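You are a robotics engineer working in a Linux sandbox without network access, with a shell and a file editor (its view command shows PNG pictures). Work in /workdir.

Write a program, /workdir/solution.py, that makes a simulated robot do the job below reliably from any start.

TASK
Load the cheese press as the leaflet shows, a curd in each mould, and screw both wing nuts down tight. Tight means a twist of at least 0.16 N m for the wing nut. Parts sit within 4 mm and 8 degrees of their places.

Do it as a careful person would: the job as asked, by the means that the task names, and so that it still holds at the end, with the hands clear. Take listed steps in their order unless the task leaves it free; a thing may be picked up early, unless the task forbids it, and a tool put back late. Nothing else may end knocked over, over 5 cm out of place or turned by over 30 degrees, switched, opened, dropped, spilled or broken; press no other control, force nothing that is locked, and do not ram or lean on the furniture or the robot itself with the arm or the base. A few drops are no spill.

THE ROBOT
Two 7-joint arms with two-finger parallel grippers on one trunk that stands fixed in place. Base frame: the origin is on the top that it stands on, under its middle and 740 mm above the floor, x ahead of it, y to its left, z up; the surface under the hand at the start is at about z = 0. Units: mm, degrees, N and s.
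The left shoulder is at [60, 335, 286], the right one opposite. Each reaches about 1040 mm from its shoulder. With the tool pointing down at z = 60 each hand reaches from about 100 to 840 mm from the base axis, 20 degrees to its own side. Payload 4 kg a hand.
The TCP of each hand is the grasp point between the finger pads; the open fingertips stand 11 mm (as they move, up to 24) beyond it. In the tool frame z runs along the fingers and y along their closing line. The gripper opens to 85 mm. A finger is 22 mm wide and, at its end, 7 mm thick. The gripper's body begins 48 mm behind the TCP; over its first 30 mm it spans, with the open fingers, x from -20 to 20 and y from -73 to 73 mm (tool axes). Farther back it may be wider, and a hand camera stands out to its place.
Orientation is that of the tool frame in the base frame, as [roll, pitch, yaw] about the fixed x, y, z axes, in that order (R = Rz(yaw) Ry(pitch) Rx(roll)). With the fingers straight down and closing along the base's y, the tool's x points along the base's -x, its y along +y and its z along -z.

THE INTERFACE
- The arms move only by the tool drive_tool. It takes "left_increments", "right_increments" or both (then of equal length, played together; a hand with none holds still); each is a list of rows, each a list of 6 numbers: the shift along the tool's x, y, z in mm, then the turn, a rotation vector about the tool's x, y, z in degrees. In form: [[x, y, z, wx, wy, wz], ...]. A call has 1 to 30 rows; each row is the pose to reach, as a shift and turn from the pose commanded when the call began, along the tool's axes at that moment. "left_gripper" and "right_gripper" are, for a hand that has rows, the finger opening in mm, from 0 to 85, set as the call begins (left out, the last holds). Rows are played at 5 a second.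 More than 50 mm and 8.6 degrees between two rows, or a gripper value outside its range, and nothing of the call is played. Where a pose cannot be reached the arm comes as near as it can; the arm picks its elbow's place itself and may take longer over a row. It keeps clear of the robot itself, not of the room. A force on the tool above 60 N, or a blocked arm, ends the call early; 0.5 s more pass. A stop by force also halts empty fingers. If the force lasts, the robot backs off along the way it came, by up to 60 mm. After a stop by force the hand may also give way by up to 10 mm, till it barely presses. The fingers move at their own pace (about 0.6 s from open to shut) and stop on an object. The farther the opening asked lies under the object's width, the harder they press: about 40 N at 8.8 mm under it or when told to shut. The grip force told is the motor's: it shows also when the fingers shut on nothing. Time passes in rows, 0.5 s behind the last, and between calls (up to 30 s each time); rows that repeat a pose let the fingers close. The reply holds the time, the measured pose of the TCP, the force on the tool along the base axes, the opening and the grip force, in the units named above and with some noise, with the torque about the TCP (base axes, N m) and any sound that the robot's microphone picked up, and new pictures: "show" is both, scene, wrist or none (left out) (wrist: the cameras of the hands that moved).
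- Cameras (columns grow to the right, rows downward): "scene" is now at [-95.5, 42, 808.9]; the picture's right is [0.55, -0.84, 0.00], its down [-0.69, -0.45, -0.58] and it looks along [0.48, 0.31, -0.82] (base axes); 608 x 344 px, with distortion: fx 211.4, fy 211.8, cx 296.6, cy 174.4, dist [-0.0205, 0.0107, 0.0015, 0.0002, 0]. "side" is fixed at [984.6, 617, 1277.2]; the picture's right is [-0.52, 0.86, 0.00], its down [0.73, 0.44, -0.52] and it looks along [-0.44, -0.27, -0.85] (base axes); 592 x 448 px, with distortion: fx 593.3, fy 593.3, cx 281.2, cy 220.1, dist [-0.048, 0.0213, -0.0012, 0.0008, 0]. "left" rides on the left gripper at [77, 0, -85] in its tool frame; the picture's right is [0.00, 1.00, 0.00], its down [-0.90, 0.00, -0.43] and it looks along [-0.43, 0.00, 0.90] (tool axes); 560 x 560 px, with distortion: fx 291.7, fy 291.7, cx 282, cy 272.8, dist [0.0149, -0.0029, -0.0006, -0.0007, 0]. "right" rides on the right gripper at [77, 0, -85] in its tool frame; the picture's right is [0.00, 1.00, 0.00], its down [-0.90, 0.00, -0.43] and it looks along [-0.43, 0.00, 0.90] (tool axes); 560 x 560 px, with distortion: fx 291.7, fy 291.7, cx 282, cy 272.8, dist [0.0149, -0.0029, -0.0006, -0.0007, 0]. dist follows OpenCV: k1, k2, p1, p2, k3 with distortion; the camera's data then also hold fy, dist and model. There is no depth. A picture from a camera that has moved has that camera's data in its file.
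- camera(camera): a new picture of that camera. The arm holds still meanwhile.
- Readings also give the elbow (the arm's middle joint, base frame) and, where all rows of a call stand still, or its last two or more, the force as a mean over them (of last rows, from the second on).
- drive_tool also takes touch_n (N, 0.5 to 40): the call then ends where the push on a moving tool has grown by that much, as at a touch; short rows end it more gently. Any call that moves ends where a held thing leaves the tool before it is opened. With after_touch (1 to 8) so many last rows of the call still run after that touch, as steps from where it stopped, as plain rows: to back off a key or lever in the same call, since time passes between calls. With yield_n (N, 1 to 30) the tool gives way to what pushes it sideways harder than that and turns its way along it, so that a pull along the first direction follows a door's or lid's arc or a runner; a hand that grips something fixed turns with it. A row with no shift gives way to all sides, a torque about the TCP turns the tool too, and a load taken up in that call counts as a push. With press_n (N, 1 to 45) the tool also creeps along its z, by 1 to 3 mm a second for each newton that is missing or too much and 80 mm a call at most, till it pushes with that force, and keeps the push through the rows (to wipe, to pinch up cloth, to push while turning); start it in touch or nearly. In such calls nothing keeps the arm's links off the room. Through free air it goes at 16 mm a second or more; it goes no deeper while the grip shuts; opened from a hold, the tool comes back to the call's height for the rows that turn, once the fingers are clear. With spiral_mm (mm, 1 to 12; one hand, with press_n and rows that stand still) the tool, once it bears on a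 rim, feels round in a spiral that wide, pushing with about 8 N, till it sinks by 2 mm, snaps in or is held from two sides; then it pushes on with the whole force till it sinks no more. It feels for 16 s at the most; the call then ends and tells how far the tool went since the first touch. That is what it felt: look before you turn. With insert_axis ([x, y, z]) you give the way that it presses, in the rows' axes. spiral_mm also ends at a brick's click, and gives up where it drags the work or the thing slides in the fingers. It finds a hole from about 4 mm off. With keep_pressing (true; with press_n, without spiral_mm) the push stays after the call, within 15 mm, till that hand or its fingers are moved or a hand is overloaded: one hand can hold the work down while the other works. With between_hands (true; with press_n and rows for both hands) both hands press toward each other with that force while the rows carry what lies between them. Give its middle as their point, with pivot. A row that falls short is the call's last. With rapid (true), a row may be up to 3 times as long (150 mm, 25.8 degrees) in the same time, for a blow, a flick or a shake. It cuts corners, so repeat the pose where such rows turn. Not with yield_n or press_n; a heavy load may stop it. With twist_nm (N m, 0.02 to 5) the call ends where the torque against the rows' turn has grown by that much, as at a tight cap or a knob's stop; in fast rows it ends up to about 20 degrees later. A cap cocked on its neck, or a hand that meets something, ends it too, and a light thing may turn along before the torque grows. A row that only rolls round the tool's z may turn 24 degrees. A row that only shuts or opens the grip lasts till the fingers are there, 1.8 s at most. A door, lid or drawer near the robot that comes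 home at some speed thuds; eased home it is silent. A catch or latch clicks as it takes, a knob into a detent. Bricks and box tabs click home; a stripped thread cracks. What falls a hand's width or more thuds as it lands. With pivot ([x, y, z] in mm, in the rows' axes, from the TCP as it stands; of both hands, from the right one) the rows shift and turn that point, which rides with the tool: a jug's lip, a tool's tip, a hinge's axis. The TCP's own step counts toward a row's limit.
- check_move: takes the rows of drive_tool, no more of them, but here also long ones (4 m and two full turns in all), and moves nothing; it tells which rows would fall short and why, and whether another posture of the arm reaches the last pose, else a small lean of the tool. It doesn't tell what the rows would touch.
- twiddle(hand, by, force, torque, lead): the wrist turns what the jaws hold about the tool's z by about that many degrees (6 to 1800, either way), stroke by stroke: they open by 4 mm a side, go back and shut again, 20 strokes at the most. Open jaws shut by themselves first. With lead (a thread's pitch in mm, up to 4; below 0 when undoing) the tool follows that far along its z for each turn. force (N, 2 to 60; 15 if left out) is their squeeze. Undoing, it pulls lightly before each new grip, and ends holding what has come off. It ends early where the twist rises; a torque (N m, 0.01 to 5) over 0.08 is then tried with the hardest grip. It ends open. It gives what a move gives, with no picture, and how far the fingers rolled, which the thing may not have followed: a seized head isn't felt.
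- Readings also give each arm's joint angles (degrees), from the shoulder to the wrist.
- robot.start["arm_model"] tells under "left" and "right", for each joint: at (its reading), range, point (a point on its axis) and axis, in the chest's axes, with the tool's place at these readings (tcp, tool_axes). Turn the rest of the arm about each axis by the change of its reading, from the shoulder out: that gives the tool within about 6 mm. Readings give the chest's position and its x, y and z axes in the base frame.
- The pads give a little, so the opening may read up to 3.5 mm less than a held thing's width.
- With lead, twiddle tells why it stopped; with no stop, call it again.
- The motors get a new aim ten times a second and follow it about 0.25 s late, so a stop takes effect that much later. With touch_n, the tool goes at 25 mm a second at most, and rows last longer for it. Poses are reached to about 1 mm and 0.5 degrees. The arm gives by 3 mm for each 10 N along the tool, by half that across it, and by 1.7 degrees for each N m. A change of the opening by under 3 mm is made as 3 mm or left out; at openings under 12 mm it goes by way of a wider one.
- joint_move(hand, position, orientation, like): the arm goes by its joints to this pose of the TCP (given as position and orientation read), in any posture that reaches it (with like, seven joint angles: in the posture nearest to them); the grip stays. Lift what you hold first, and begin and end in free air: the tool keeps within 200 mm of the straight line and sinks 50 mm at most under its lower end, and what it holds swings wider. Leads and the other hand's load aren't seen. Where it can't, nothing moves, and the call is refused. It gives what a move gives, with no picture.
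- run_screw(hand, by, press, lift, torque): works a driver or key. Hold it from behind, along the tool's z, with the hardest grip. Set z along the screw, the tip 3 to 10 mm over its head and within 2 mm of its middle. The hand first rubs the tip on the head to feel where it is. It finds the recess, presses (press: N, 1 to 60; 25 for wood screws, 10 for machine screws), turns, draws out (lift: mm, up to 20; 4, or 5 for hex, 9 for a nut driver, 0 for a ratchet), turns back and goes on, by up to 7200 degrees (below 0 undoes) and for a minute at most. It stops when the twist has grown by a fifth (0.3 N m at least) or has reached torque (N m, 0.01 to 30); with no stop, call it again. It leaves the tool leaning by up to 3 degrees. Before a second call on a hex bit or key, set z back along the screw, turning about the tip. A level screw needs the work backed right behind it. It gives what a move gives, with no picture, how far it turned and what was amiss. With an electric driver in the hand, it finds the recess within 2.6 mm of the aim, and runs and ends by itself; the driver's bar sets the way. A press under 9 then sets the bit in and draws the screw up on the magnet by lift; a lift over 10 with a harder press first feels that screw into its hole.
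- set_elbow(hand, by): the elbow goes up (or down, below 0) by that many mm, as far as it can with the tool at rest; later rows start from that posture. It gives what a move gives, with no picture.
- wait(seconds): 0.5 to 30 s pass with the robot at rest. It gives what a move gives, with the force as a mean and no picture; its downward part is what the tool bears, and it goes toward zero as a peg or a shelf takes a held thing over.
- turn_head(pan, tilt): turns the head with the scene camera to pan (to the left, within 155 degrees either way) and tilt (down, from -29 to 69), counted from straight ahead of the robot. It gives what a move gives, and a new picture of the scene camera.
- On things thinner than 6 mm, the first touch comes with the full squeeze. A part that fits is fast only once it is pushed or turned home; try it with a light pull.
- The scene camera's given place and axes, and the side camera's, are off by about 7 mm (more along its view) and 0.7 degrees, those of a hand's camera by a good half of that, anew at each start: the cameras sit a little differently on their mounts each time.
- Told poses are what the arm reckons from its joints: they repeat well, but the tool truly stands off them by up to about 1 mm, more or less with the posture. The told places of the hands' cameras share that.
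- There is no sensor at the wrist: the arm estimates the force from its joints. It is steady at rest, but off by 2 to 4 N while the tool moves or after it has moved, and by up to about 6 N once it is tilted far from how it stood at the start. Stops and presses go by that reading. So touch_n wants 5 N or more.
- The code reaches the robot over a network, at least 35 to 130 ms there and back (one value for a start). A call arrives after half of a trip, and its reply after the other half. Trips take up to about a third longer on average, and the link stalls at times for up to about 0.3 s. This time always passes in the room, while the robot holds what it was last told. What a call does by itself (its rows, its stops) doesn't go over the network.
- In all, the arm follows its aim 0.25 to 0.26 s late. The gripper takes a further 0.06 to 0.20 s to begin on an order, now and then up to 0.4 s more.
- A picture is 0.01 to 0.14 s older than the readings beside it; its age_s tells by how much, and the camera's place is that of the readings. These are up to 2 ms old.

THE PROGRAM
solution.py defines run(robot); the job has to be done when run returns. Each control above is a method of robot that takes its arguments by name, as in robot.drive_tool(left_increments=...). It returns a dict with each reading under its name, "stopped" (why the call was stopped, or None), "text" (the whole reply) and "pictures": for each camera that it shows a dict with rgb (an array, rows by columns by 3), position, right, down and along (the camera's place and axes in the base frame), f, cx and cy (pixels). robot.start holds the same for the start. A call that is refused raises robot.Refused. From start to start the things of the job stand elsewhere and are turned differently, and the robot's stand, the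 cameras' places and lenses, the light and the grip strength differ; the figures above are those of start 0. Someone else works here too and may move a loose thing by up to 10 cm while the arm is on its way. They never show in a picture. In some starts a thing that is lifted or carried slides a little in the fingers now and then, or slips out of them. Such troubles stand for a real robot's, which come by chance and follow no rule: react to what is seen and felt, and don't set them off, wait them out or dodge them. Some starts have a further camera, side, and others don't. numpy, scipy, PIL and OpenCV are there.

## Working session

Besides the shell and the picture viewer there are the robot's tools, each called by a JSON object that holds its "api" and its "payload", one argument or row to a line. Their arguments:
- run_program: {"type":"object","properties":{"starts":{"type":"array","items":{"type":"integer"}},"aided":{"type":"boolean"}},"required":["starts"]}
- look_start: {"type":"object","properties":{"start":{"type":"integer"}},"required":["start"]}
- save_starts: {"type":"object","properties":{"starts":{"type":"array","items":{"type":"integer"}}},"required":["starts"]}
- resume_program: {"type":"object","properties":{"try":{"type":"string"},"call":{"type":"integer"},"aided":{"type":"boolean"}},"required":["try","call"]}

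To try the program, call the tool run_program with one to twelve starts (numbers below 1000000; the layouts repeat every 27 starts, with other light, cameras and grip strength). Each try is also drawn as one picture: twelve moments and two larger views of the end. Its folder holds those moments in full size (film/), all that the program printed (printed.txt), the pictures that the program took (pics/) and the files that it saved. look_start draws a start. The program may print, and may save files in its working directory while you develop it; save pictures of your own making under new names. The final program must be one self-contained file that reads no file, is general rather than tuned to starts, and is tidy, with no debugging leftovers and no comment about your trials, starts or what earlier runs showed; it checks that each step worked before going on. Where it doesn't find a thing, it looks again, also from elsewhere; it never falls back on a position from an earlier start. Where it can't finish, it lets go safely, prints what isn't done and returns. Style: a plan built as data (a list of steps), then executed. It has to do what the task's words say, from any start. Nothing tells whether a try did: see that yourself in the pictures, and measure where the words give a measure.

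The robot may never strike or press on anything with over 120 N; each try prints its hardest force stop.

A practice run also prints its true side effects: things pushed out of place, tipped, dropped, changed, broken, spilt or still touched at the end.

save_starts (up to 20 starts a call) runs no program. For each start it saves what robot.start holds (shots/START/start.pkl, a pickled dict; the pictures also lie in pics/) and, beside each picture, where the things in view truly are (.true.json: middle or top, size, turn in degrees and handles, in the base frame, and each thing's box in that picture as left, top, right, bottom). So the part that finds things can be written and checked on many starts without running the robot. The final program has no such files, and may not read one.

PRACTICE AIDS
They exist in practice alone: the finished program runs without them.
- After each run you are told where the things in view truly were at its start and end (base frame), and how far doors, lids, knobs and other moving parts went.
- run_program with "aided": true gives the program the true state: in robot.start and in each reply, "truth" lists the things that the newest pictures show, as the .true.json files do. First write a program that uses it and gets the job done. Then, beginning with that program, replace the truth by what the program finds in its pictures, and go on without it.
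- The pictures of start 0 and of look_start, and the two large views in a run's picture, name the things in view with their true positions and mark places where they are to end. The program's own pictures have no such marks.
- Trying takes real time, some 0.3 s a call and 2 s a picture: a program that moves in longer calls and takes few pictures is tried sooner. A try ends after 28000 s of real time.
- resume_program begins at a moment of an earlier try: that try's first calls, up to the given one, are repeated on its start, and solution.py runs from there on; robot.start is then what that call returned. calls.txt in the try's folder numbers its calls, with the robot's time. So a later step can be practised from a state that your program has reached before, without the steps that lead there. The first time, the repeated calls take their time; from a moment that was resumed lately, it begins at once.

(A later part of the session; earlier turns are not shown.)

{"api": "run_program", "payload": {
  "starts": [213,2046,2066,2067,2068,2069,2070,2071,2072,2073,2074]
}}

```text
start 213: the program ran to its end; ended at 1228 s after 744 calls; force stops 0; side effects: none; picture: runs/064_start213/film.png
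truly, at the start (base frame, mm): cheese press base middle [276.0, -172.0, 109.0], turned -93.0 degrees; whey tray middle [126.0, 150.0, 10.0], turned -134.0 degrees; pressing bar middle [71.0, -440.0, 10.0], turned -15.0 degrees; cheese mould middle [438.0, 332.0, 35.0], turned -179.0 degrees; fresh curd middle [465.0, -21.0, 35.0], turned 133.0 degrees; cheese follower middle [28.0, -126.0, 22.0], turned 51.0 degrees; coil spring middle [323.0, -511.0, 28.0], turned -34.0 degrees; thick washer middle [413.0, -490.0, 4.0], turned 96.0 degrees; cheese mould middle [301.0, 42.0, 35.0], turned 124.0 degrees; fresh curd middle [407.0, -122.0, 27.0], turned 8.0 degrees; cheese follower middle [544.0, -134.0, 22.0], turned -117.0 degrees; coil spring middle [387.0, -353.0, 20.0], turned -85.0 degrees; thick washer middle [392.0, -584.0, 4.0], turned 66.0 degrees; wing nut middle [102.0, -195.0, 10.0], turned -53.0 degrees; wing nut middle [389.0, -251.0, 10.0], turned -70.0 degrees; leaflet middle [543.0, -462.0, 133.0], turned -90.0 degrees
truly, at the end (base frame, mm): cheese press base middle [276.0, -172.0, 109.0], turned -93.0 degrees; whey tray middle [277.0, -173.0, 45.0], turned -93.0 degrees; pressing bar middle [277.0, -173.0, 151.0], turned 87.0 degrees; cheese mould middle [280.0, -132.0, 74.0], turned 117.0 degrees; fresh curd middle [278.0, -132.0, 70.0], turned 138.0 degrees; cheese follower middle [280.0, -132.0, 119.0], turned 39.0 degrees; coil spring middle [283.0, -60.0, 181.0], turned 53.0 degrees; thick washer middle [270.0, -284.0, 205.0], turned 128.0 degrees; cheese mould middle [275.0, -212.0, 74.0], turned 110.0 degrees; fresh curd middle [275.0, -211.0, 70.0], turned -7.0 degrees; cheese follower middle [275.0, -212.0, 119.0], turned -144.0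 degrees; coil spring middle [271.0, -283.0, 181.0], turned -65.0 degrees; thick washer middle [283.0, -60.0, 205.0], turned 153.0 degrees; wing nut middle [282.0, -60.0, 221.0], turned -60.0 degrees; wing nut middle [270.0, -284.0, 221.0], turned -89.0 degrees; peg board middle [299.0, -454.0, 12.0], turned -88.0 degrees
The press is loaded and both wing nuts are tight.

start 2046: the program ran to its end; ended at 1244 s after 735 calls; force stops 0; side effects: none; picture: runs/064_start2046/film.png
truly, at the start (base frame, mm): cheese press base middle [493.0, 189.0, 109.0], turned 7.0 degrees; whey tray middle [245.0, 504.0, 10.0], turned -177.0 degrees; pressing bar middle [145.0, -127.0, 10.0], turned -64.0 degrees; cheese mould middle [361.0, 713.0, 35.0], turned -21.0 degrees; fresh curd middle [254.0, 646.0, 27.0], turned -173.0 degrees; cheese follower middle [174.0, 148.0, 22.0], turned 101.0 degrees; coil spring middle [398.0, -317.0, 20.0], turned 159.0 degrees; thick washer middle [430.0, -54.0, 4.0], turned -95.0 degrees; cheese mould middle [602.0, 476.0, 35.0], turned -176.0 degrees; fresh curd middle [394.0, 367.0, 27.0], turned 117.0 degrees; cheese follower middle [294.0, 303.0, 22.0], turned 76.0 degrees; coil spring middle [452.0, 23.0, 20.0], turned 96.0 degrees; thick washer middle [422.0, -191.0, 4.0], turned -151.0 degrees; wing nut middle [257.0, 87.0, 10.0], turned 102.0 degrees; wing nut middle [494.0, -158.0, 10.0], turned 57.0 degrees; peg board middle [353.0, -132.0, 12.0], turned -90.0 degrees
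truly, at the end (base frame, mm): cheese press base middle [494.0, 185.0, 109.0], turned 5.0 degrees; whey tray middle [494.0, 185.0, 45.0], turned -175.0 degrees; pressing bar middle [493.0, 185.0, 151.0], turned 5.0 degrees; cheese mould middle [534.0, 187.0, 74.0], turned -93.0 degrees; fresh curd middle [535.0, 187.0, 70.0], turned 99.0 degrees; cheese follower middle [534.0, 187.0, 119.0], turned 38.0 degrees; coil spring middle [605.0, 194.0, 181.0], turned -167.0 degrees; thick washer middle [382.0, 176.0, 205.0], turned -84.0 degrees; cheese mould middle [454.0, 180.0, 74.0], turned 149.0 degrees; fresh curd middle [455.0, 179.0, 70.0], turned 87.0 degrees; cheese follower middle [454.0, 180.0, 119.0], turned 57.0 degrees; coil spring middle [382.0, 176.0, 181.0], turned 116.0 degrees; thick washer middle [605.0, 195.0, 205.0], turned -114.0 degrees; wing nut middle [382.0, 176.0, 221.0], turned -51.0 degrees; wing nut middle [605.0, 195.0, 221.0], turned 59.0 degrees; slate board middle [494.0, 473.0, 4.0], turned -90.0 degrees
fit the bar: the pressing bar is not where it was
The press is loaded and both wing nuts are tight.

start 2066: the program ran to its end; ended at 1485 s after 839 calls; force stops 0; side effects: none; picture: runs/064_start2066/film.png
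truly, at the start (base frame, mm): cheese press base middle [265.0, -132.0, 109.0], turned -79.0 degrees; whey tray middle [86.0, 164.0, 10.0], turned 23.0 degrees; pressing bar middle [228.0, -554.0, 10.0], turned -100.0 degrees; cheese mould middle [218.0, 345.0, 35.0], turned -67.0 degrees; fresh curd middle [344.0, 308.0, 27.0], turned 95.0 degrees; cheese follower middle [497.0, -98.0, 22.0], turned 158.0 degrees; coil spring middle [297.0, -309.0, 20.0], turned -87.0 degrees; thick washer middle [433.0, -440.0, 4.0], turned 11.0 degrees; cheese mould middle [498.0, 23.0, 35.0], turned 23.0 degrees; fresh curd middle [291.0, 110.0, 27.0], turned -101.0 degrees; cheese follower middle [95.0, -63.0, 22.0], turned 73.0 degrees; coil spring middle [506.0, -601.0, 20.0], turned -84.0 degrees; thick washer middle [325.0, -537.0, 8.0], turned 129.0 degrees; wing nut middle [444.0, -525.0, 10.0], turned 108.0 degrees; wing nut middle [464.0, -362.0, 10.0], turned -118.0 degrees; leaflet middle [612.0, -363.0, 133.0], turned -81.0 degrees
truly, at the end (base frame, mm): cheese press base middle [265.0, -132.0, 109.0], turned -79.0 degrees; whey tray middle [265.0, -132.0, 45.0], turned 101.0 degrees; pressing bar middle [266.0, -132.0, 151.0], turned -79.0 degrees; cheese mould middle [257.0, -93.0, 74.0], turned -62.0 degrees; fresh curd middle [256.0, -92.0, 70.0], turned 98.0 degrees; cheese follower middle [273.0, -171.0, 119.0], turned 166.0 degrees; coil spring middle [243.0, -22.0, 181.0], turned -16.0 degrees; thick washer middle [286.0, -242.0, 205.0], turned 43.0 degrees; cheese mould middle [273.0, -171.0, 74.0], turned -8.0 degrees; fresh curd middle [273.0, -171.0, 70.0], turned -123.0 degrees; cheese follower middle [257.0, -93.0, 119.0], turned 69.0 degrees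; coil spring middle [286.0, -242.0, 181.0], turned -32.0 degrees; thick washer middle [243.0, -22.0, 205.0], turned -148.0 degrees; wing nut middle [243.0, -23.0, 221.0], turned -46.0 degrees; wing nut middle [287.0, -242.0, 221.0], turned -86.0 degrees; peg board middle [350.0, -453.0, 12.0], turned -79.0 degrees
fit the second washer: it lies otherwise than was thought
fit the second washer: the washer is not where it was
fit the second washer: it lies otherwise than was thought
fit the second washer: the washer is not where it was
fit the second washer: it lies otherwise than was thought
The press is loaded and both wing nuts are tight.

start 2067: the program ran to its end; ended at 1157 s after 689 calls; force stops 0; side effects: none; picture: runs/064_start2067/film.png
truly, at the start (base frame, mm): cheese press base middle [333.0, -115.0, 109.0], turned -84.0 degrees; whey tray middle [118.0, 147.0, 10.0], turned 93.0 degrees; pressing bar middle [304.0, -446.0, 10.0], turned 110.0 degrees; cheese mould middle [256.0, 321.0, 35.0], turned 8.0 degrees; fresh curd middle [467.0, 390.0, 27.0], turned -104.0 degrees; cheese follower middle [453.0, -6.0, 22.0], turned 84.0 degrees; coil spring middle [458.0, -344.0, 20.0], turned 8.0 degrees; thick washer middle [173.0, -444.0, 4.0], turned 75.0 degrees; cheese mould middle [358.0, 139.0, 35.0], turned -115.0 degrees; fresh curd middle [612.0, 57.0, 27.0], turned -45.0 degrees; cheese follower middle [477.0, -84.0, 22.0], turned -109.0 degrees; coil spring middle [509.0, -194.0, 20.0], turned -113.0 degrees; thick washer middle [418.0, -536.0, 11.0], turned -42.0 degrees; wing nut middle [166.0, -197.0, 10.0], turned 106.0 degrees; wing nut middle [520.0, -408.0, 10.0], turned -19.0 degrees; peg board middle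 [399.0, -429.0, 12.0], turned -83.0 degrees
truly, at the end (base frame, mm): cheese press base middle [334.0, -115.0, 109.0], turned -84.0 degrees; whey tray middle [335.0, -115.0, 45.0], turned 96.0 degrees; pressing bar middle [335.0, -114.0, 151.0], turned 96.0 degrees; cheese mould middle [332.0, -75.0, 74.0], turned -10.0 degrees; fresh curd middle [332.0, -73.0, 70.0], turned -166.0 degrees; cheese follower middle [331.0, -75.0, 119.0], turned 87.0 degrees; coil spring middle [324.0, -3.0, 181.0], turned 61.0 degrees; thick washer middle [324.0, -3.0, 205.0], turned 107.0 degrees; cheese mould middle [338.0, -154.0, 74.0], turned -140.0 degrees; fresh curd middle [338.0, -153.0, 70.0], turned -77.0 degrees; cheese follower middle [338.0, -154.0, 119.0], turned -108.0 degrees; coil spring middle [346.0, -226.0, 181.0], turned -107.0 degrees; thick washer middle [345.0, -226.0, 205.0], turned 27.0 degrees; wing nut middle [323.0, -3.0, 221.0], turned -61.0 degrees; wing nut middle [346.0, -226.0, 221.0], turned 89.0 degrees; peg board middle [399.0, -429.0, 12.0], turned -83.0 degrees
The press is loaded and both wing nuts are tight.

start 2068: the program ran to its end; ended at 1196 s after 699 calls; force stops 0; side effects: none; picture: runs/064_start2068/film.png
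truly, at the start (base frame, mm): cheese press base middle [338.0, 130.0, 109.0], turned -104.0 degrees; whey tray middle [336.0, 411.0, 10.0], turned -3.0 degrees; pressing bar middle [214.0, -190.0, 10.0], turned -103.0 degrees; cheese mould middle [430.0, 526.0, 35.0], turned 103.0 degrees; fresh curd middle [530.0, 138.0, 27.0], turned -88.0 degrees; cheese follower middle [511.0, 433.0, 22.0], turned -153.0 degrees; coil spring middle [465.0, 45.0, 20.0], turned -149.0 degrees; thick washer middle [158.0, 65.0, 4.0], turned 157.0 degrees; cheese mould middle [266.0, 574.0, 35.0], turned -47.0 degrees; fresh curd middle [573.0, 301.0, 35.0], turned -145.0 degrees; cheese follower middle [187.0, 147.0, 22.0], turned 44.0 degrees; coil spring middle [552.0, 14.0, 20.0], turned -109.0 degrees; thick washer middle [94.0, -204.0, 4.0], turned -33.0 degrees; wing nut middle [409.0, -100.0, 10.0], turned 12.0 degrees; wing nut middle [335.0, -330.0, 10.0], turned -126.0 degrees; peg board middle [290.0, -180.0, 12.0], turned -98.0 degrees
truly, at the end (base frame, mm): cheese press base middle [340.0, 130.0, 109.0], turned -104.0 degrees; whey tray middle [341.0, 129.0, 45.0], turned -104.0 degrees; pressing bar middle [341.0, 130.0, 151.0], turned -104.0 degrees; cheese mould middle [332.0, 91.0, 74.0], turned 31.0 degrees; fresh curd middle [332.0, 91.0, 70.0], turned -81.0 degrees; cheese follower middle [350.0, 169.0, 119.0], turned 173.0 degrees; coil spring middle [313.0, 21.0, 181.0], turned -163.0 degrees; thick washer middle [313.0, 21.0, 205.0], turned 132.0 degrees; cheese mould middle [350.0, 169.0, 74.0], turned -151.0 degrees; fresh curd middle [351.0, 170.0, 70.0], turned -169.0 degrees; cheese follower middle [332.0, 91.0, 119.0], turned 12.0 degrees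; coil spring middle [368.0, 238.0, 181.0], turned -90.0 degrees; thick washer middle [367.0, 238.0, 205.0], turned 46.0 degrees; wing nut middle [367.0, 238.0, 221.0], turned -130.0 degrees; wing nut middle [313.0, 21.0, 221.0], turned -60.0 degrees
fit the second spring: stopped in row 10 (left hand): the held thing left the tool; the commanded pose is now the measured one
The press is loaded and both wing nuts are tight.

start 2069: the program ran to its end; ended at 1314 s after 764 calls; force stops 0; side effects: none; picture: runs/064_start2069/film.png
truly, at the start (base frame, mm): cheese press base middle [367.0, -173.0, 109.0], turned -79.0 degrees; whey tray middle [183.0, 127.0, 10.0], turned -130.0 degrees; pressing bar middle [324.0, -533.0, 10.0], turned -82.0 degrees; cheese mould middle [425.0, 291.0, 35.0], turned -143.0 degrees; fresh curd middle [399.0, 87.0, 27.0], turned 26.0 degrees; cheese follower middle [202.0, -69.0, 22.0], turned -71.0 degrees; coil spring middle [228.0, -332.0, 20.0], turned 136.0 degrees; thick washer middle [545.0, -153.0, 4.0], turned 160.0 degrees; cheese mould middle [461.0, 184.0, 35.0], turned -166.0 degrees; fresh curd middle [628.0, 103.0, 27.0], turned -66.0 degrees; cheese follower middle [571.0, -227.0, 22.0], turned -170.0 degrees; coil spring middle [203.0, -175.0, 20.0], turned -40.0 degrees; thick washer middle [459.0, -468.0, 4.0], turned 134.0 degrees; wing nut middle [468.0, -642.0, 10.0], turned 70.0 degrees; wing nut middle [153.0, -305.0, 10.0], turned -66.0 degrees; leaflet middle [643.0, -501.0, 133.0], turned -86.0 degrees
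truly, at the end (base frame, mm): cheese press base middle [369.0, -173.0, 109.0], turned -78.0 degrees; whey tray middle [369.0, -173.0, 45.0], turned -78.0 degrees; pressing bar middle [369.0, -172.0, 151.0], turned -78.0 degrees; cheese mould middle [362.0, -134.0, 74.0], turned 163.0 degrees; fresh curd middle [378.0, -212.0, 70.0], turned 3.0 degrees; cheese follower middle [362.0, -134.0, 119.0], turned -55.0 degrees; coil spring middle [392.0, -283.0, 181.0], turned 154.0 degrees; thick washer middle [392.0, -283.0, 205.0], turned 155.0 degrees; cheese mould middle [378.0, -212.0, 74.0], turned 154.0 degrees; fresh curd middle [361.0, -134.0, 70.0], turned -103.0 degrees; cheese follower middle [378.0, -212.0, 119.0], turned -159.0 degrees; coil spring middle [348.0, -63.0, 181.0], turned -22.0 degrees; thick washer middle [345.0, -64.0, 205.0], turned -176.0 degrees; wing nut middle [391.0, -283.0, 221.0], turned 76.0 degrees; wing nut middle [346.0, -64.0, 221.0], turned -65.0 degrees; peg board middle [392.0, -474.0, 12.0], turned -86.0 degrees
fit the tray: the fingers did not get the right hold of it
The press is loaded and both wing nuts are tight.

start 2070: the program ran to its end; ended at 1209 s after 747 calls; force stops 0; side effects: none; picture: runs/064_start2070/film.png
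truly, at the start (base frame, mm): cheese press base middle [267.0, 216.0, 109.0], turned 104.0 degrees; whey tray middle [203.0, 460.0, 10.0], turned 179.0 degrees; pressing bar middle [240.0, -152.0, 10.0], turned -93.0 degrees; cheese mould middle [404.0, 523.0, 35.0], turned 169.0 degrees; fresh curd middle [644.0, 504.0, 31.0], turned -170.0 degrees; cheese follower middle [451.0, 277.0, 22.0], turned -97.0 degrees; coil spring middle [363.0, 23.0, 20.0], turned -11.0 degrees; thick washer middle [433.0, 156.0, 4.0], turned 171.0 degrees; cheese mould middle [275.0, 619.0, 35.0], turned -154.0 degrees; fresh curd middle [552.0, 385.0, 33.0], turned 135.0 degrees; cheese follower middle [528.0, 129.0, 22.0], turned 57.0 degrees; coil spring middle [171.0, 7.0, 20.0], turned -149.0 degrees; thick washer middle [396.0, -294.0, 4.0], turned 172.0 degrees; wing nut middle [406.0, -38.0, 10.0], turned 87.0 degrees; wing nut middle [422.0, 100.0, 10.0], turned -104.0 degrees; peg board middle [327.0, -119.0, 12.0], turned -93.0 degrees
truly, at the end (base frame, mm): cheese press base middle [267.0, 216.0, 109.0], turned 104.0 degrees; whey tray middle [266.0, 216.0, 45.0], turned 104.0 degrees; pressing bar middle [267.0, 215.0, 151.0], turned -76.0 degrees; cheese mould middle [276.0, 178.0, 74.0], turned 104.0 degrees; fresh curd middle [275.0, 178.0, 70.0], turned 58.0 degrees; cheese follower middle [276.0, 178.0, 119.0], turned -86.0 degrees; coil spring middle [294.0, 107.0, 181.0], turned 4.0 degrees; thick washer middle [293.0, 107.0, 205.0], turned 180.0 degrees; cheese mould middle [257.0, 256.0, 74.0], turned 133.0 degrees; fresh curd middle [256.0, 255.0, 70.0], turned 114.0 degrees; cheese follower middle [257.0, 256.0, 119.0], turned 83.0 degrees; coil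 spring middle [240.0, 325.0, 181.0], turned -81.0 degrees; thick washer middle [240.0, 324.0, 205.0], turned -91.0 degrees; wing nut middle [240.0, 324.0, 221.0], turned 66.0 degrees; wing nut middle [293.0, 107.0, 221.0], turned 26.0 degrees
The press is loaded and both wing nuts are tight.

start 2071: the program ran to its end; ended at 1373 s after 805 calls; force stops 0; side effects: none; picture: runs/064_start2071/film.png
truly, at the start (base frame, mm): cheese press base middle [253.0, 247.0, 109.0], turned -77.0 degrees; whey tray middle [93.0, 548.0, 10.0], turned 31.0 degrees; pressing bar middle [253.0, -71.0, 10.0], turned -78.0 degrees; cheese mould middle [318.0, 739.0, 35.0], turned -77.0 degrees; fresh curd middle [415.0, 384.0, 27.0], turned -109.0 degrees; cheese follower middle [271.0, 473.0, 22.0], turned 153.0 degrees; coil spring middle [153.0, 64.0, 20.0], turned -10.0 degrees; thick washer middle [418.0, 99.0, 4.0], turned 141.0 degrees; cheese mould middle [30.0, 224.0, 35.0], turned -74.0 degrees; fresh curd middle [384.0, 665.0, 27.0], turned 146.0 degrees; cheese follower middle [391.0, 246.0, 22.0], turned 80.0 degrees; coil spring middle [124.0, 101.0, 20.0], turned -23.0 degrees; thick washer middle [308.0, -74.0, 10.0], turned -3.0 degrees; wing nut middle [446.0, 17.0, 10.0], turned -151.0 degrees; wing nut middle [91.0, -71.0, 10.0], turned 95.0 degrees; leaflet middle [609.0, -18.0, 133.0], turned -77.0 degrees
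truly, at the end (base frame, mm): cheese press base middle [253.0, 247.0, 109.0], turned -77.0 degrees; whey tray middle [254.0, 246.0, 45.0], turned -77.0 degrees; pressing bar middle [253.0, 248.0, 151.0], turned -77.0 degrees; cheese mould middle [263.0, 207.0, 74.0], turned -97.0 degrees; fresh curd middle [244.0, 286.0, 70.0], turned -128.0 degrees; cheese follower middle [263.0, 208.0, 119.0], turned 87.0 degrees; coil spring middle [279.0, 137.0, 181.0], turned -12.0 degrees; thick washer middle [279.0, 138.0, 205.0], turned 165.0 degrees; cheese mould middle [244.0, 285.0, 74.0], turned -89.0 degrees; fresh curd middle [262.0, 208.0, 70.0], turned 77.0 degrees; cheese follower middle [244.0, 285.0, 119.0], turned 91.0 degrees; coil spring middle [227.0, 355.0, 181.0], turned -70.0 degrees; thick washer middle [227.0, 356.0, 205.0], turned 95.0 degrees; wing nut middle [227.0, 356.0, 221.0], turned -103.0 degrees; wing nut middle [279.0, 138.0, 221.0], turned 48.0 degrees; slate board middle [364.0, 558.0, 4.0], turned -83.0 degrees
fit the first mould: stopped in row 5 (left hand): the held thing left the tool; the commanded pose is now the measured one
fit the second mould: stopped in row 11 (left hand): the held thing left the tool; the commanded pose is now the measured one
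The press is loaded and both wing nuts are tight.

start 2072: the program ran to its end; ended at 372 s after 201 calls; force stops 0; side effects: cheese mould on the floor; picture: runs/064_start2072/film.png
truly, at the start (base frame, mm): cheese press base middle [315.0, 147.0, 109.0], turned -110.0 degrees; whey tray middle [258.0, 483.0, 10.0], turned 151.0 degrees; pressing bar middle [179.0, -142.0, 10.0], turned -101.0 degrees; cheese mould middle [431.0, 531.0, 35.0], turned -150.0 degrees; fresh curd middle [666.0, 161.0, 27.0], turned 90.0 degrees; cheese follower middle [490.0, 222.0, 22.0], turned -74.0 degrees; coil spring middle [273.0, -323.0, 20.0], turned 87.0 degrees; thick washer middle [275.0, -234.0, 12.0], turned 12.0 degrees; cheese mould middle [428.0, 429.0, 35.0], turned 105.0 degrees; fresh curd middle [350.0, 625.0, 27.0], turned 51.0 degrees; cheese follower middle [509.0, 36.0, 22.0], turned 68.0 degrees; coil spring middle [159.0, 65.0, 20.0], turned 135.0 degrees; thick washer middle [324.0, -270.0, 4.0], turned -111.0 degrees; wing nut middle [92.0, 126.0, 10.0], turned -2.0 degrees; wing nut middle [417.0, 11.0, 10.0], turned 154.0 degrees; slate board middle [538.0, 401.0, 4.0], turned -104.0 degrees
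truly, at the end (base frame, mm): cheese press base middle [315.0, 147.0, 109.0], turned -110.0 degrees; whey tray middle [314.0, 146.0, 45.0], turned 70.0 degrees; pressing bar middle [179.0, -142.0, 10.0], turned -101.0 degrees; cheese mould middle [431.0, 531.0, 35.0], turned -150.0 degrees; fresh curd middle [666.0, 161.0, 27.0], turned 90.0 degrees; cheese follower middle [490.0, 222.0, 22.0], turned -74.0 degrees; coil spring middle [273.0, -323.0, 20.0], turned 87.0 degrees; thick washer middle [275.0, -234.0, 12.0], turned 12.0 degrees; cheese mould middle [882.0, 1046.0, -711.0], turned -65.0 degrees; fresh curd middle [350.0, 625.0, 27.0], turned 51.0 degrees; cheese follower middle [509.0, 36.0, 22.0], turned 68.0 degrees; coil spring middle [159.0, 65.0, 20.0], turned 135.0 degrees; thick washer middle [324.0, -270.0, 4.0], turned -111.0 degrees; wing nut middle [92.0, 126.0, 10.0], turned -2.0 degrees; wing nut middle [417.0, 11.0, 10.0], turned 154.0 degrees; leaflet middle [493.0, -269.0, 133.0], turned -106.0 degrees
fit the first mould: stopped in row 4 (left hand): the held thing left the tool; the commanded pose is now the measured one
Stopped: the mould was not found. Not done: fit the first mould, fit the second mould, fit the first curd, fit the second curd, fit the first follower, fit the second follower, fit the bar, fit the first spring, fit the second spring, fit the first washer, fit the second washer, fit the first wing nut, tighten the first wing nut, fit the second wing nut, tighten the second wing nut.

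start 2073: the program ran to its end; ended at 1150 s after 703 calls; force stops 0; side effects: none; picture: runs/064_start2073/film.png
truly, at the start (base frame, mm): cheese press base middle [493.0, 189.0, 109.0], turned 7.0 degrees; whey tray middle [245.0, 504.0, 10.0], turned -177.0 degrees; pressing bar middle [145.0, -127.0, 10.0], turned -64.0 degrees; cheese mould middle [361.0, 713.0, 35.0], turned -21.0 degrees; fresh curd middle [254.0, 646.0, 27.0], turned -173.0 degrees; cheese follower middle [174.0, 148.0, 22.0], turned 101.0 degrees; coil spring middle [398.0, -317.0, 20.0], turned 159.0 degrees; thick washer middle [430.0, -54.0, 4.0], turned -95.0 degrees; cheese mould middle [602.0, 476.0, 35.0], turned -176.0 degrees; fresh curd middle [394.0, 367.0, 27.0], turned 117.0 degrees; cheese follower middle [294.0, 303.0, 22.0], turned 76.0 degrees; coil spring middle [452.0, 23.0, 20.0], turned 96.0 degrees; thick washer middle [422.0, -191.0, 4.0], turned -151.0 degrees; wing nut middle [257.0, 87.0, 10.0], turned 102.0 degrees; wing nut middle [494.0, -158.0, 10.0], turned 57.0 degrees; peg board middle [353.0, -132.0, 12.0], turned -90.0 degrees
truly, at the end (base frame, mm): cheese press base middle [493.0, 189.0, 109.0], turned 7.0 degrees; whey tray middle [493.0, 189.0, 45.0], turned -173.0 degrees; pressing bar middle [493.0, 190.0, 151.0], turned 7.0 degrees; cheese mould middle [532.0, 194.0, 74.0], turned -89.0 degrees; fresh curd middle [531.0, 195.0, 70.0], turned 107.0 degrees; cheese follower middle [532.0, 194.0, 119.0], turned 29.0 degrees; coil spring middle [604.0, 202.0, 181.0], turned -142.0 degrees; thick washer middle [382.0, 177.0, 205.0], turned -78.0 degrees; cheese mould middle [452.0, 184.0, 74.0], turned 149.0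 degrees; fresh curd middle [452.0, 184.0, 70.0], turned 86.0 degrees; cheese follower middle [453.0, 184.0, 119.0], turned 63.0 degrees; coil spring middle [381.0, 176.0, 181.0], turned 109.0 degrees; thick washer middle [604.0, 202.0, 205.0], turned -109.0 degrees; wing nut middle [381.0, 176.0, 221.0], turned -50.0 degrees; wing nut middle [604.0, 203.0, 221.0], turned 50.0 degrees; slate board middle [494.0, 473.0, 4.0], turned -90.0 degrees
The press is loaded and both wing nuts are tight.

start 2074: the program ran to its end; ended at 1234 s after 736 calls; force stops 0; side effects: none; picture: runs/064_start2074/film.png
truly, at the start (base frame, mm): cheese press base middle [248.0, -103.0, 109.0], turned -83.0 degrees; whey tray middle [212.0, 154.0, 10.0], turned -168.0 degrees; pressing bar middle [324.0, -476.0, 10.0], turned 99.0 degrees; cheese mould middle [237.0, 276.0, 35.0], turned 148.0 degrees; fresh curd middle [478.0, 322.0, 27.0], turned -73.0 degrees; cheese follower middle [489.0, 55.0, 22.0], turned -165.0 degrees; coil spring middle [413.0, -163.0, 20.0], turned 122.0 degrees; thick washer middle [413.0, -396.0, 12.0], turned 148.0 degrees; cheese mould middle [364.0, 352.0, 35.0], turned 84.0 degrees; fresh curd middle [580.0, 136.0, 27.0], turned -60.0 degrees; cheese follower middle [412.0, -11.0, 22.0], turned 68.0 degrees; coil spring middle [509.0, -571.0, 20.0], turned 86.0 degrees; thick washer middle [366.0, -284.0, 4.0], turned 71.0 degrees; wing nut middle [488.0, -229.0, 10.0], turned -111.0 degrees; wing nut middle [210.0, -341.0, 10.0], turned 54.0 degrees; slate board middle [438.0, 184.0, 4.0], turned -79.0 degrees
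truly, at the end (base frame, mm): cheese press base middle [249.0, -103.0, 109.0], turned -83.0 degrees; whey tray middle [249.0, -103.0, 45.0], turned -83.0 degrees; pressing bar middle [249.0, -103.0, 151.0], turned 97.0 degrees; cheese mould middle [254.0, -142.0, 74.0], turned 11.0 degrees; fresh curd middle [244.0, -62.0, 70.0], turned -142.0 degrees; cheese follower middle [244.0, -63.0, 119.0], turned -150.0 degrees; coil spring middle [262.0, -214.0, 181.0], turned 103.0 degrees; thick washer middle [236.0, 8.0, 205.0], turned -138.0 degrees; cheese mould middle [244.0, -63.0, 74.0], turned 154.0 degrees; fresh curd middle [254.0, -142.0, 70.0], turned -109.0 degrees; cheese follower middle [254.0, -143.0, 119.0], turned 73.0 degrees; coil spring middle [236.0, 8.0, 181.0], turned -171.0 degrees; thick washer middle [263.0, -214.0, 205.0], turned 74.0 degrees; wing nut middle [262.0, -214.0, 221.0], turned -70.0 degrees; wing nut middle [235.0, 8.0, 221.0], turned 9.0 degrees; peg board middle [402.0, -429.0, 12.0], turned -70.0 degrees
fit the second mould: the mould is not where it was
The press is loaded and both wing nuts are tight.
```

```bash
cd /workdir; ls runs/064_start2072 runs/064_start2072/film; cat runs/064_start2072/printed.txt; grep -n "left the tool" runs/064_start2072/calls.txt | cut -c1-300; sed -n 85,125p runs/064_start2072/calls.txt | cut -c1-260
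```

```text
runs/064_start2072:
calls.txt
film
film.png
pics
printed.txt
solution.py

runs/064_start2072/film:
00_0s.png
01_19s.png
02_40s.png
03_59s.png
04_80s.png
05_120s.png
06_157s.png
07_186s.png
08_220s.png
09_266s.png
10_324s.png
11_372s.png
fit the first mould: stopped in row 4 (left hand): the held thing left the tool; the commanded pose is now the measured one
Stopped: the mould was not found. Not done: fit the first mould, fit the second mould, fit the first curd, fit the second curd, fit the first follower, fit the second follower, fit the bar, fit the first spring, fit the second spring, fit the first washer, fit the second washer, fit the first wing nut, tighten the first wing nut, fit the second wing nut, tighten the second wing nut.
85 172.3 s drive_tool
86 173.1 s drive_tool
87 174.4 s drive_tool
88 175.8 s drive_tool
89 176.1 s check_move
90 177.4 s drive_tool
91 178.7 s drive_tool
92 180.5 s drive_tool
93 180.7 s check_move
94 182.6 s drive_tool
95 182.7 s camera
96 182.9 s check_move
97 185.9 s drive_tool
98 188.8 s drive_tool
99 188.9 s camera
100 189.1 s check_move
101 192.6 s drive_tool
102 192.7 s camera
103 193.5 s check_move
104 196.3 s drive_tool
105 196.5 s camera
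106 196.6 s check_move
107 199.5 s drive_tool
108 199.7 s camera
109 199.9 s check_move
110 203.1 s drive_tool
111 203.3 s camera
112 203.5 s check_move
113 205.9 s drive_tool
114 206.1 s camera
115 206.3 s check_move
116 209.3 s drive_tool
117 209.5 s camera
118 214.2 s drive_tool
119 216.7 s drive_tool
120 218.8 s joint_move
121 220.5 s drive_tool
122 220.6 s camera
123 223.5 s drive_tool
124 223.7 s camera
125 226.8 s drive_tool
```

View /workdir/runs/064_start2072/film.png

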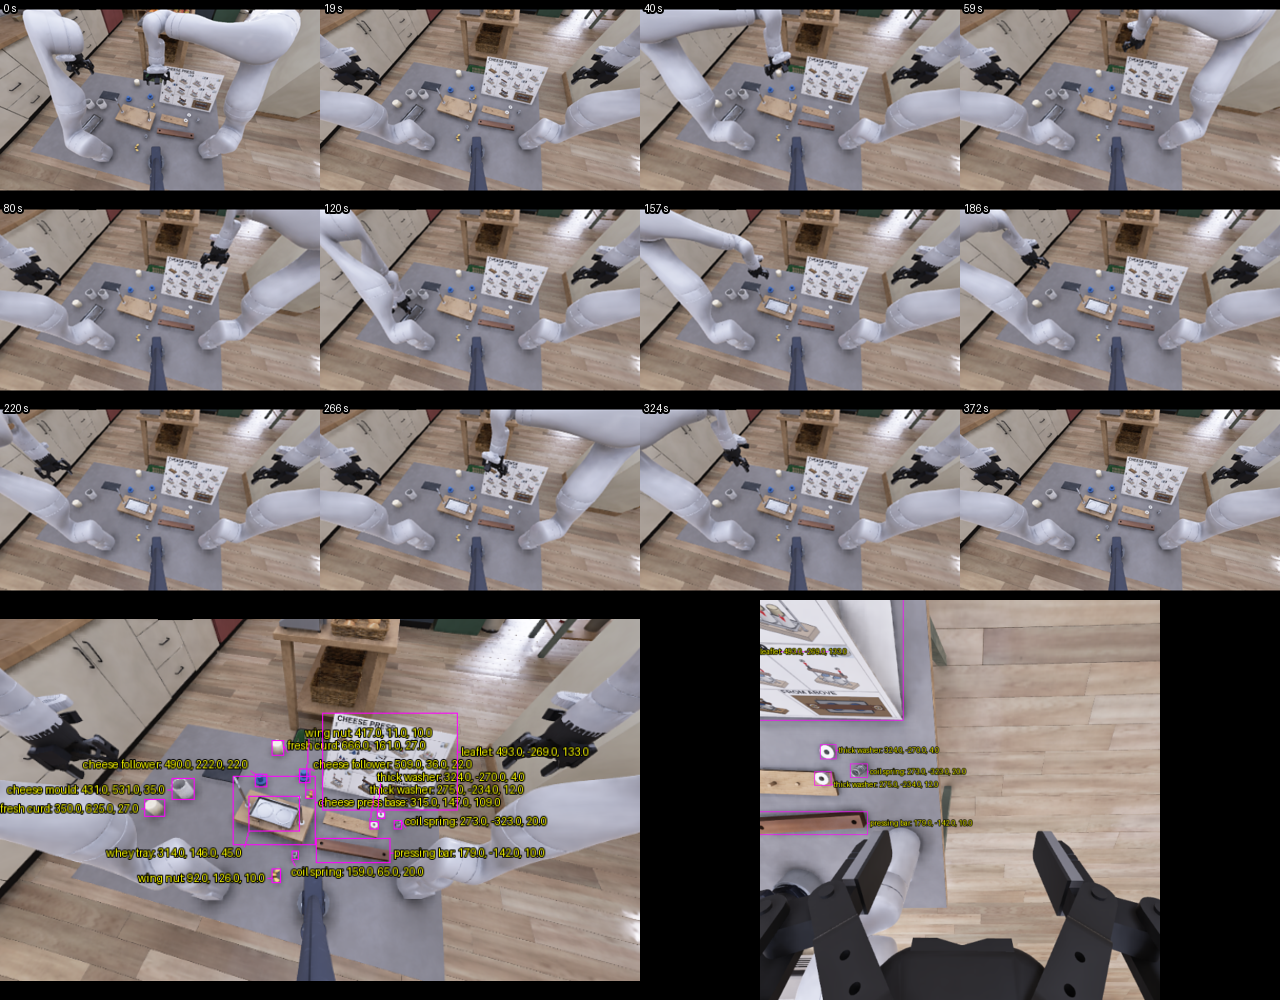

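```bash
cd /workdir && sed -n 1,340p src/f_plan.py
```

```text
# ---------------------------------------------------------------- the job as data

@dataclass(frozen=True, eq=False)
class Step:
    """What is done with a part, and where that leaves it on the thing that an earlier step has set."""
    action: str
    name: str
    kind: Kind
    onto: str
    x: float            # along the thing it goes onto
    z: float            # the part's underside over that thing's
    entry: float = 0.0  # how far over its place it first meets what guides it
    fall: float = 1.0   # how far over its place it is let go; below 0 it is pressed in lightly
    give: float = 2.5   # how much higher than that the hand may come to rest
    push: float = 6.0   # the force with which it is pushed on after it was held up
    jogs: tuple = ()    # how far the open fingers go to and fro, try by try, to shake it down if it hangs
    sure: float = 0.6   # the share of its edges that shows at a glance that it is in place

    def __str__(self):
        return f"{self.action} the {self.name}"

    @property
    def snug(self):
        """Whether the part can perch on a low rim without that being felt."""
        return self.fall < 0

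    @property
    def over(self):
        """The height over the point of letting go from which the part is lowered."""
        return self.entry - self.fall + 25


PLAN = [
    Step("fit", "tray", TRAY, "base", 0, 35, entry=9, fall=-1.5, give=6.5, sure=0.8),
    Step("fit", "first mould", MOULD, "tray", -MOULD_X, 4, entry=5, fall=-1.5, give=3.7),
    Step("fit", "second mould", MOULD, "tray", MOULD_X, 4, entry=5, fall=-1.5, give=3.7),
    Step("fit", "first curd", CURD, "first mould", 0, 4, entry=66, fall=34.5, sure=0.4),
    Step("fit", "second curd", CURD, "second mould", 0, 4, entry=66, fall=34.5, sure=0.4),
    Step("fit", "first follower", FOLLOWER, "first mould", 0, 58, entry=12),
    Step("fit", "second follower", FOLLOWER, "second mould", 0, 58, entry=12),
    Step("fit", "bar", BAR, "base", 0, 141, entry=76, fall=18.5, give=12, push=12, jogs=(7.5, 9, 9, 11, 11), sure=0.72),
    Step("fit", "first spring", SPRING, "base", -ROD_X, 161, entry=56, give=16),
    Step("fit", "second spring", SPRING, "base", ROD_X, 161, entry=56, give=16),
    Step("fit", "first washer", WASHER, "base", -ROD_X, 201, entry=16, give=7, sure=0.7),
    Step("fit", "second washer", WASHER, "base", ROD_X, 201, entry=16, give=7, sure=0.7),
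    Step("fit", "first wing nut", NUT, "base", -ROD_X, ROD_TOP - 1, entry=1, sure=0.45),
    Step("tighten", "first wing nut", NUT, "base", -ROD_X, 209, sure=0.45),
    Step("fit", "second wing nut", NUT, "base", ROD_X, ROD_TOP - 1, entry=1, sure=0.45),
    Step("tighten", "second wing nut", NUT, "base", ROD_X, 209, sure=0.45),
]


@dataclass(frozen=True)
class Hold:
    """The pads close to `shut` on a part this wide, between two heights along its axis."""
    width: float
    shut: float
    low: float
    high: float
    lean: float = 65.0          # how far the hand may lean against the part's axis as it fits it
    sides: tuple = (0.0,)       # how far beside the part's axis the pads meet


UPRIGHT_HOLDS = {
    TRAY: Hold(2.7, 0, 7, 20, 25, (43.6, -43.6)),
    MOULD: Hold(58, 51, 45, 70, 35),
    CURD: Hold(48, 43.4, 35, 54, 25),
    FOLLOWER: Hold(24, 14, 21, 44, 35),
    BAR: Hold(36, 26, 3, 20, 45),
    SPRING: Hold(18, 8, 20, 40),
    WASHER: Hold(28, 18, 1.2, 8, 45),
    NUT: Hold(19, 9, 1.5, 12.5, 4),
}
LYING_HOLDS = {
    MOULD: Hold(58, 51, 30, 46, 0),
    CURD: Hold(48, 43.4, 21, 37, 0),
    FOLLOWER: Hold(24, 14, 24, 38, 0),
    SPRING: Hold(18, 8, 16, 32),
    WASHER: Hold(28, 18, 0, 8, 0),
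    NUT: Hold(48, 38, 11, 27, 0),
}
SELF_RIGHTING = {MOULD: 15, CURD: 15, FOLLOWER: 30, WASHER: 30}
PITCH, START_TURN, STROKE, WING_PLAY = 1.5, 270.0, 208.0, 28.0
LEAST_TWIST, TIGHT = 0.16, 0.45
STRADDLE, CLEAR_OF_WINGS = 25.0, 62.0


# ---------------------------------------------------------------- planning

FIRST_LOOK, HOVER, LIFT, SAG = 120.0, 55.0, 25.0, 10.0
PADS = 18
CAMERA = np.array([[77, 0, -85], [-0.43, 0, 0.9]])
LEANS = (0, 12, -12, 24, -24, -35, 35, 45, -45, 55, 62)


def hand_balls(opening):
    """Balls (x, y, z, radius) that cover the hand, in the tool's axes; the first PADS are the fingertips."""
    y, tip = opening / 2, fingertip(opening)
    pads = [(x, y + 3.5, tip - z, 3.5) for x in (-7.5, 0, 7.5) for z in (3.5, 11, 19)]
    finger = [(x, *ball) for x in (-5, 5) for ball in
              [(y + 8, tip - 29, 8), (y + 18, tip - 45, 12), (y / 2 + 36, tip / 2 - 58, 16), (53, -66, 18)]]
    finger += [(x, y / 2 + 12, tip / 2 - 60, 8) for x in (-12, 12)]
    body = [(0, y, -70, 22) for y in (-18, 18)] + [(0, 0, -100, 38), (0, 0, -130, 38)]
    body += [(0, 0, z, 47) for z in (-165, -205, -250, -300)]
    body += [(48, 0, -100, 16), (72, 0, -92, 20), (87, 0, -92, 20), (-38, 0, -90, 20), (-38, 0, -106, 20)]
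    body += [(x, y, -146, 20) for x in (45, 70) for y in (-28, 0, 28)]
    mirror = np.array([1, -1, 1, 1])
    return np.r_[pads, pads * mirror, finger, finger * mirror, body]


def hand_over_table(pose, opening):
    """How far the hand could still go down."""
    balls = hand_balls(opening)
    return (carry(pose, balls[:, :3])[:, 2] - balls[:, 3] - np.where(np.arange(len(balls)) < PADS, 0.5, 3.5)).min()


def pad_place(lean, low, high, width):
    """Where the TCP is, ahead and up from a part's axis, when leaning pads cover it best from low to high."""
    x, z = np.meshgrid(np.linspace(-11, 11, 12), fingertip(width) - np.linspace(0, 30, 31))
    c, s = np.cos(np.radians(lean)), np.sin(np.radians(lean))
    ahead, up = x * c + z * s, x * s - z * c
    height = low - up.min()
    return -ahead[height + up <= high].mean(), height


def lying_grip(part, point, heading, lean, width):
    """Where the TCP is when the pads cover this point of a lying part."""
    low = max(point[2] - 9, part.corners[:, 2].min() + 1.2)
    forward, height = pad_place(lean, low, max(2 * point[2] - low, low + 2), width)
    return np.r_[(point + forward * level(heading))[:2], height]


@dataclass
class Grasp:
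    arm: Arm
    part: Thing
    pose: np.ndarray
    held: np.ndarray        # the part's pose in the tool's axes
    hold: Hold
    opening: float
    cost: float = 0.0

    @property
    def lean(self):
        """The tool's lean when the part stands upright."""
        return float(np.degrees(np.arctan2(self.held[0, 2], -self.held[2, 2])))

    @property
    def load(self):
        """The part, with its place told in the tool's axes."""
        return Thing(self.part.kind, self.held)

    @property
    def release(self):
        return max(15, self.hold.width + 9)

    @property
    def depth(self):
        """From how high the fingers go down beside the part."""
        return self.part.corners[:, 2].max() - self.pose[2, 3] + fingertip(self.opening) + 10

    def following(self, before):
        """The grasp for the part as it is seen now, planned when it was thought to lie at `before`."""
        old, new = replace(self.part, pose=before), self.part
        pointer = 2 if 50 < new.tilt < 150 else 0
        yaw = wrap(bearing(new.pose[:3, pointer]) - bearing(before[:3, pointer])) if pointer or new.kind.period else 0
        if np.linalg.norm(new.middle - old.middle) > 6 or abs(yaw) > 12 or old.axis @ new.axis < 0.97:
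            raise Trouble("it lies otherwise than was thought")
        return replace(self, pose=nudged(self.pose, old.middle, np.r_[new.middle - old.middle, 0, 0, yaw]))


@dataclass
class Carry:
    """A grasp, and the tool pose at which the part is then let go: at its place if final, else on the table."""
    grasp: Grasp
    goal: np.ndarray
    cost: float
    final: bool
    dragged: bool = False


def cheapest(options):
    return min(filter(None, options), key=lambda option: option.cost, default=None)


@contextmanager
def supposing(thing, pose):
    before, thing.pose = thing.pose, pose
    try:
        yield
    finally:
        thing.pose = before


class Planner:
    """Finds grasps, places and ways that the arms can reach without touching anything."""

    def __init__(self, scene, arms):
        self.scene, self.arms, self.shunned = scene, arms, []

    def shun(self, arm, pose):
        self.shunned.append((arm, pose))

    def balls(self, arm, poses, opening):
        hand = hand_balls(opening)
        wrist, elbow = arm.wrist(poses), arm.posture(poses)[1]
        forearm = wrist[:, None] + np.linspace(0.2, 1, 5)[:, None] * (elbow - wrist)[:, None]
        upper_arm = elbow[:, None] + np.array([[0.22], [0.44]]) * (arm.shoulder - elbow)[:, None]
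        centres = np.einsum("nij,mj->nmi", poses[:, :3, :3], hand[:, :3]) + poses[:, None, :3, 3]
        return np.concatenate([centres, forearm, upper_arm], 1), np.r_[hand[:, 3], 48, 48, 51, 56, 64, 62, 60]

    def room(self, arm, poses, opening, ignore=(), load=None, ignore_pads=(), margin=0.0):
        """For each pose, how far the hand and its load stay from everything beyond the least that they need."""
        poses = np.asarray(poses)
        centres, radii = self.balls(arm, poses.reshape(-1, 4, 4), opening)
        needs = radii + np.where(np.arange(len(radii)) < PADS, 0.3, 3.0)
        if load is not None:
            points, flat = carry(load.pose, load.kind.feelers), poses.reshape(-1, 4, 4)
            centres = np.concatenate([centres, np.einsum("nij,mj->nmi", flat[:, :3, :3], points) + flat[:, None, :3, 3]], 1)
            needs = np.r_[needs, np.zeros(len(points))]
        room = (centres[..., 2] - needs).min(1) - margin
        low, high = centres.min(1) - 90, centres.max(1) + 90
        for thing in self.scene.besides(*ignore):
            corners = thing.corners
            near = np.flatnonzero(((low < corners.max(0)) & (high > corners.min(0))).all(1))
            first, extra = (PADS, -4) if thing in ignore_pads else (0, 5 if thing in self.scene.robot else margin)
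            if len(near):
                gaps = thing.distance(centres[near, first:], 90.0) - needs[first:] - extra
                room[near] = np.minimum(room[near], gaps.min(1))
        for other in self.arms:
            if other is not arm:
                parked = other.parking[None]
                theirs, their_radii = self.balls(other, parked, 85)
                upper_arm = other.shoulder + np.linspace(0, 1, 8)[:, None] * (other.posture(parked)[1][0] - other.shoulder)
                theirs = np.r_[theirs[0, their_radii > 15], upper_arm]
                their_radii = np.r_[their_radii[their_radii > 15], np.full(8, 55)]
                big = np.flatnonzero(needs > 15)
                gaps = np.linalg.norm(centres[:, big, None] - theirs, axis=-1) - needs[big, None] - their_radii - 15
                room = np.minimum(room, gaps.min((1, 2)))
        return np.minimum(room, 40).reshape(poses.shape[:-2])

    def rate(self, arm, poses, opening, lifts, **options):
        """What it costs to come straight down onto each pose; infinite where that can't be done."""
        columns = shifted(poses[:, None], np.array(lifts, float)[:, None] * UP)
        ease = arm.ease(columns).min(1)
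        across = np.maximum(0, arm.posture(poses)[0][:, 0] - 72) / 12
        cost = np.where(ease > 0, np.maximum(0, 25 - ease) / 12 + across, np.inf)
        able = np.flatnonzero(ease > 0)
        if len(able):
            room = self.room(arm, columns[able], opening, **options)
            cost[able] += np.where(room.min(1) > 0, np.maximum(0, 7 - room[:, 1:].min(1)) / 5, np.inf)
        for other, pose in self.shunned:
            if other is arm:
                alike = (np.einsum("nij,ij->n", poses[:, :3, :3], pose[:3, :3]) > 2.8)
                cost += 2.5 * (alike & (np.linalg.norm(poses[:, :2, 3] - pose[:2, 3], axis=1) < 25))
        return cost

    def grasp_at(self, arm, part, heading, lean, spot):
        """The grasp with this heading and lean; the closing fingers set the part square to them."""
        ahead, closing = level(heading), level(heading - 90)
        square = swing(part.axis, unit(part.axis - closing * (part.axis @ closing)))
        pose = nudged(part.pose, carry(part.pose, part.kind.middle + [*spot, 0]), np.r_[0, 0, 0, square])
        pressed_down = max(0, part.middle[2] - carry(pose, part.kind.middle)[2])
        slant = np.degrees(np.arctan2(pose[:3, 2] @ ahead, pose[2, 2]))
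        if part.tilt < 50:
            hold = UPRIGHT_HOLDS[part.kind]
            forward, height = pad_place(lean + slant, hold.low, hold.high, hold.width)
            position = carry(pose, [*spot, height]) + forward * np.cross(pose[:3, 2], closing)
        else:
            hold = LYING_HOLDS[part.kind]
            position = lying_grip(part, carry(pose, [0, 0, (hold.low + hold.high) / 2]), heading, lean, hold.width)
        tool = tool_pose(position, heading, lean)
        return Grasp(arm, part, tool, inverse(tool) @ pose, hold, min(85, hold.width + (20 if part.kind is TRAY else 15)),
                     (np.linalg.norm(square) / 8) ** 2 + pressed_down)

    def headings(self, part):
        if part.kind.period and part.tilt < 50:
            return bearing(part.pose[:3, 0]) + np.array([0, 180])
        around = bearing(part.axis) + np.arange(0, 360, 15)
        return around[np.abs(level(around - 90) @ part.axis) < 0.15]

    def grasps(self, arm, part, leans=LEANS, along=0.0):
        """All grasps of this part that the arm can take, so far along it from its middle."""
        holds = UPRIGHT_HOLDS if part.tilt < 50 else LYING_HOLDS
        if part.kind not in holds or np.linalg.norm(part.middle - arm.shoulder) > 1050:
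            return []
        ways = [part, part.reversed()] if part.kind.reversible and part.tilt >= 50 else [part]
        grasps = []
        for way in ways:
            for heading in self.headings(way):
                slant = np.degrees(np.arctan2(way.axis @ level(heading), way.axis[2])) if way.tilt < 50 else 0
                grasps += [replace(self.grasp_at(arm, way, heading, lean - slant, (along, side)), part=part)
                           for lean in leans for side in holds[part.kind].sides]
        return self.affordable(grasps, part)

    def rough_grasps(self, arm, part):
        """The grasps of a toppled part by its outline, from any side. They serve to take it out into the open."""
        grasps = []
        for twist in range(0, 360, 30) if part.tilt >= 50 or part.kind is NUT else ():
            heading = bearing(part.axis if 30 < part.tilt < 150 else part.pose[:3, 1]) + twist
            across = (part.corners - part.middle) @ level(heading - 90)
            width, middle = np.ptp(across), part.middle + (across.min() + across.max()) / 2 * level(heading - 90)
            hold, options = Hold(width, width - 5 if part.kind is CURD else 0, 0, 0, 0), []
            for lean, ahead in product(LEANS[:9], (0, -4, 4)) if width < 76 else ():
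                tool = tool_pose(lying_grip(part, middle + ahead * level(heading), heading, lean, width), heading, lean)
                cost = (4 if twist % 90 else 1.5) + abs(ahead) / 4
                options.append(Grasp(arm, part, tool, inverse(tool) @ part.pose, hold, min(85, width + 15), cost))
            grasps += self.affordable(options, part)
        return grasps

    def affordable(self, grasps, part):
        """Adds to each grasp what its pose costs, and narrows the opening where room is scarce."""
        if not grasps:
            return []
        arm, hold, opening = grasps[0].arm, grasps[0].hold, grasps[0].opening
        poses = np.array([grasp.pose for grasp in grasps])
        cost = self.rate(arm, poses, opening, (0, 6, 15, 32, HOVER), ignore_pads=[part])
        tight = np.flatnonzero(np.isinf(cost))
        if len(tight):
            cost[tight] = 1 + self.rate(arm, poses[tight], hold.width + 7, (0, 6, 15, 32, HOVER), ignore_pads=[part])
        able = np.flatnonzero(np.isfinite(cost))
        if len(able):
            cost[able[self.room(arm, poses[able], hold.width, ignore_pads=[part]) < 0]] = np.inf
        return [replace(grasp, opening=hold.width + 7 if i in tight else opening,
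                        cost=grasp.cost + cost[i] + (heading_and_lean(grasp.pose)[1] / 40) ** 2 + 2 * arm.blind)
                for i, grasp in enumerate(grasps) if np.isfinite(cost[i])]

    def seat(self, step):
        """The pose that the step's part is to take."""
        under = self.scene.placed[step.onto].pose
        return pose_of(carry(under, [step.x, 0, step.z]), turn(bearing(under[:3, 0]) * UP))

    def off_centre(self, step):
        """How far the play of the tray and the mould has taken a seat from its place over the base."""
        seat = self.seat(step)[:3, 3]
        places = carry(self.scene.placed["base"].pose, np.array([[-MOULD_X, 0, 0], [MOULD_X, 0, 0]]))
        return np.clip(min((seat - places) * [1, 1, 0], key=np.linalg.norm), -1.8, 1.8)

    def seatings(self, step, grasp, part):
        """The tool poses that set the held part at its place, with their costs, the best first."""
```

```bash
cd /workdir && sed -n 72,96p runs/064_start2072/calls.txt; ls runs/064_start2072/pics | grep png | sed -n 25,50p | tr '\n' ' '
```

```text
72 153.4 s check_move
73 156.7 s drive_tool
74 159.8 s drive_tool
75 162.4 s set_elbow
76 162.5 s camera
77 164.2 s drive_tool
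78 164.4 s camera
79 165.7 s drive_tool
80 166.6 s drive_tool
81 167.4 s drive_tool
82 168.3 s drive_tool
83 170.6 s drive_tool
84 171.4 s drive_tool
85 172.3 s drive_tool
86 173.1 s drive_tool
87 174.4 s drive_tool
88 175.8 s drive_tool
89 176.1 s check_move
90 177.4 s drive_tool
91 178.7 s drive_tool
92 180.5 s drive_tool
93 180.7 s check_move
94 182.6 s drive_tool
95 182.7 s camera
96 182.9 s check_move
071_left.png 078_left.png 088_left.png 094_left.png 096_left.png 115_left.png 120_left.png 123_left.png 127_left.png 130_left.png 133_left.png 136_left.png 140_left.png 146_left.png 148_left.png 150_left.png 152_left.png 154_left.png 157_left.png 159_left.png 161_left.png 163_left.png 168_right.png 170_right.png 172_right.png 174_right.png 
```

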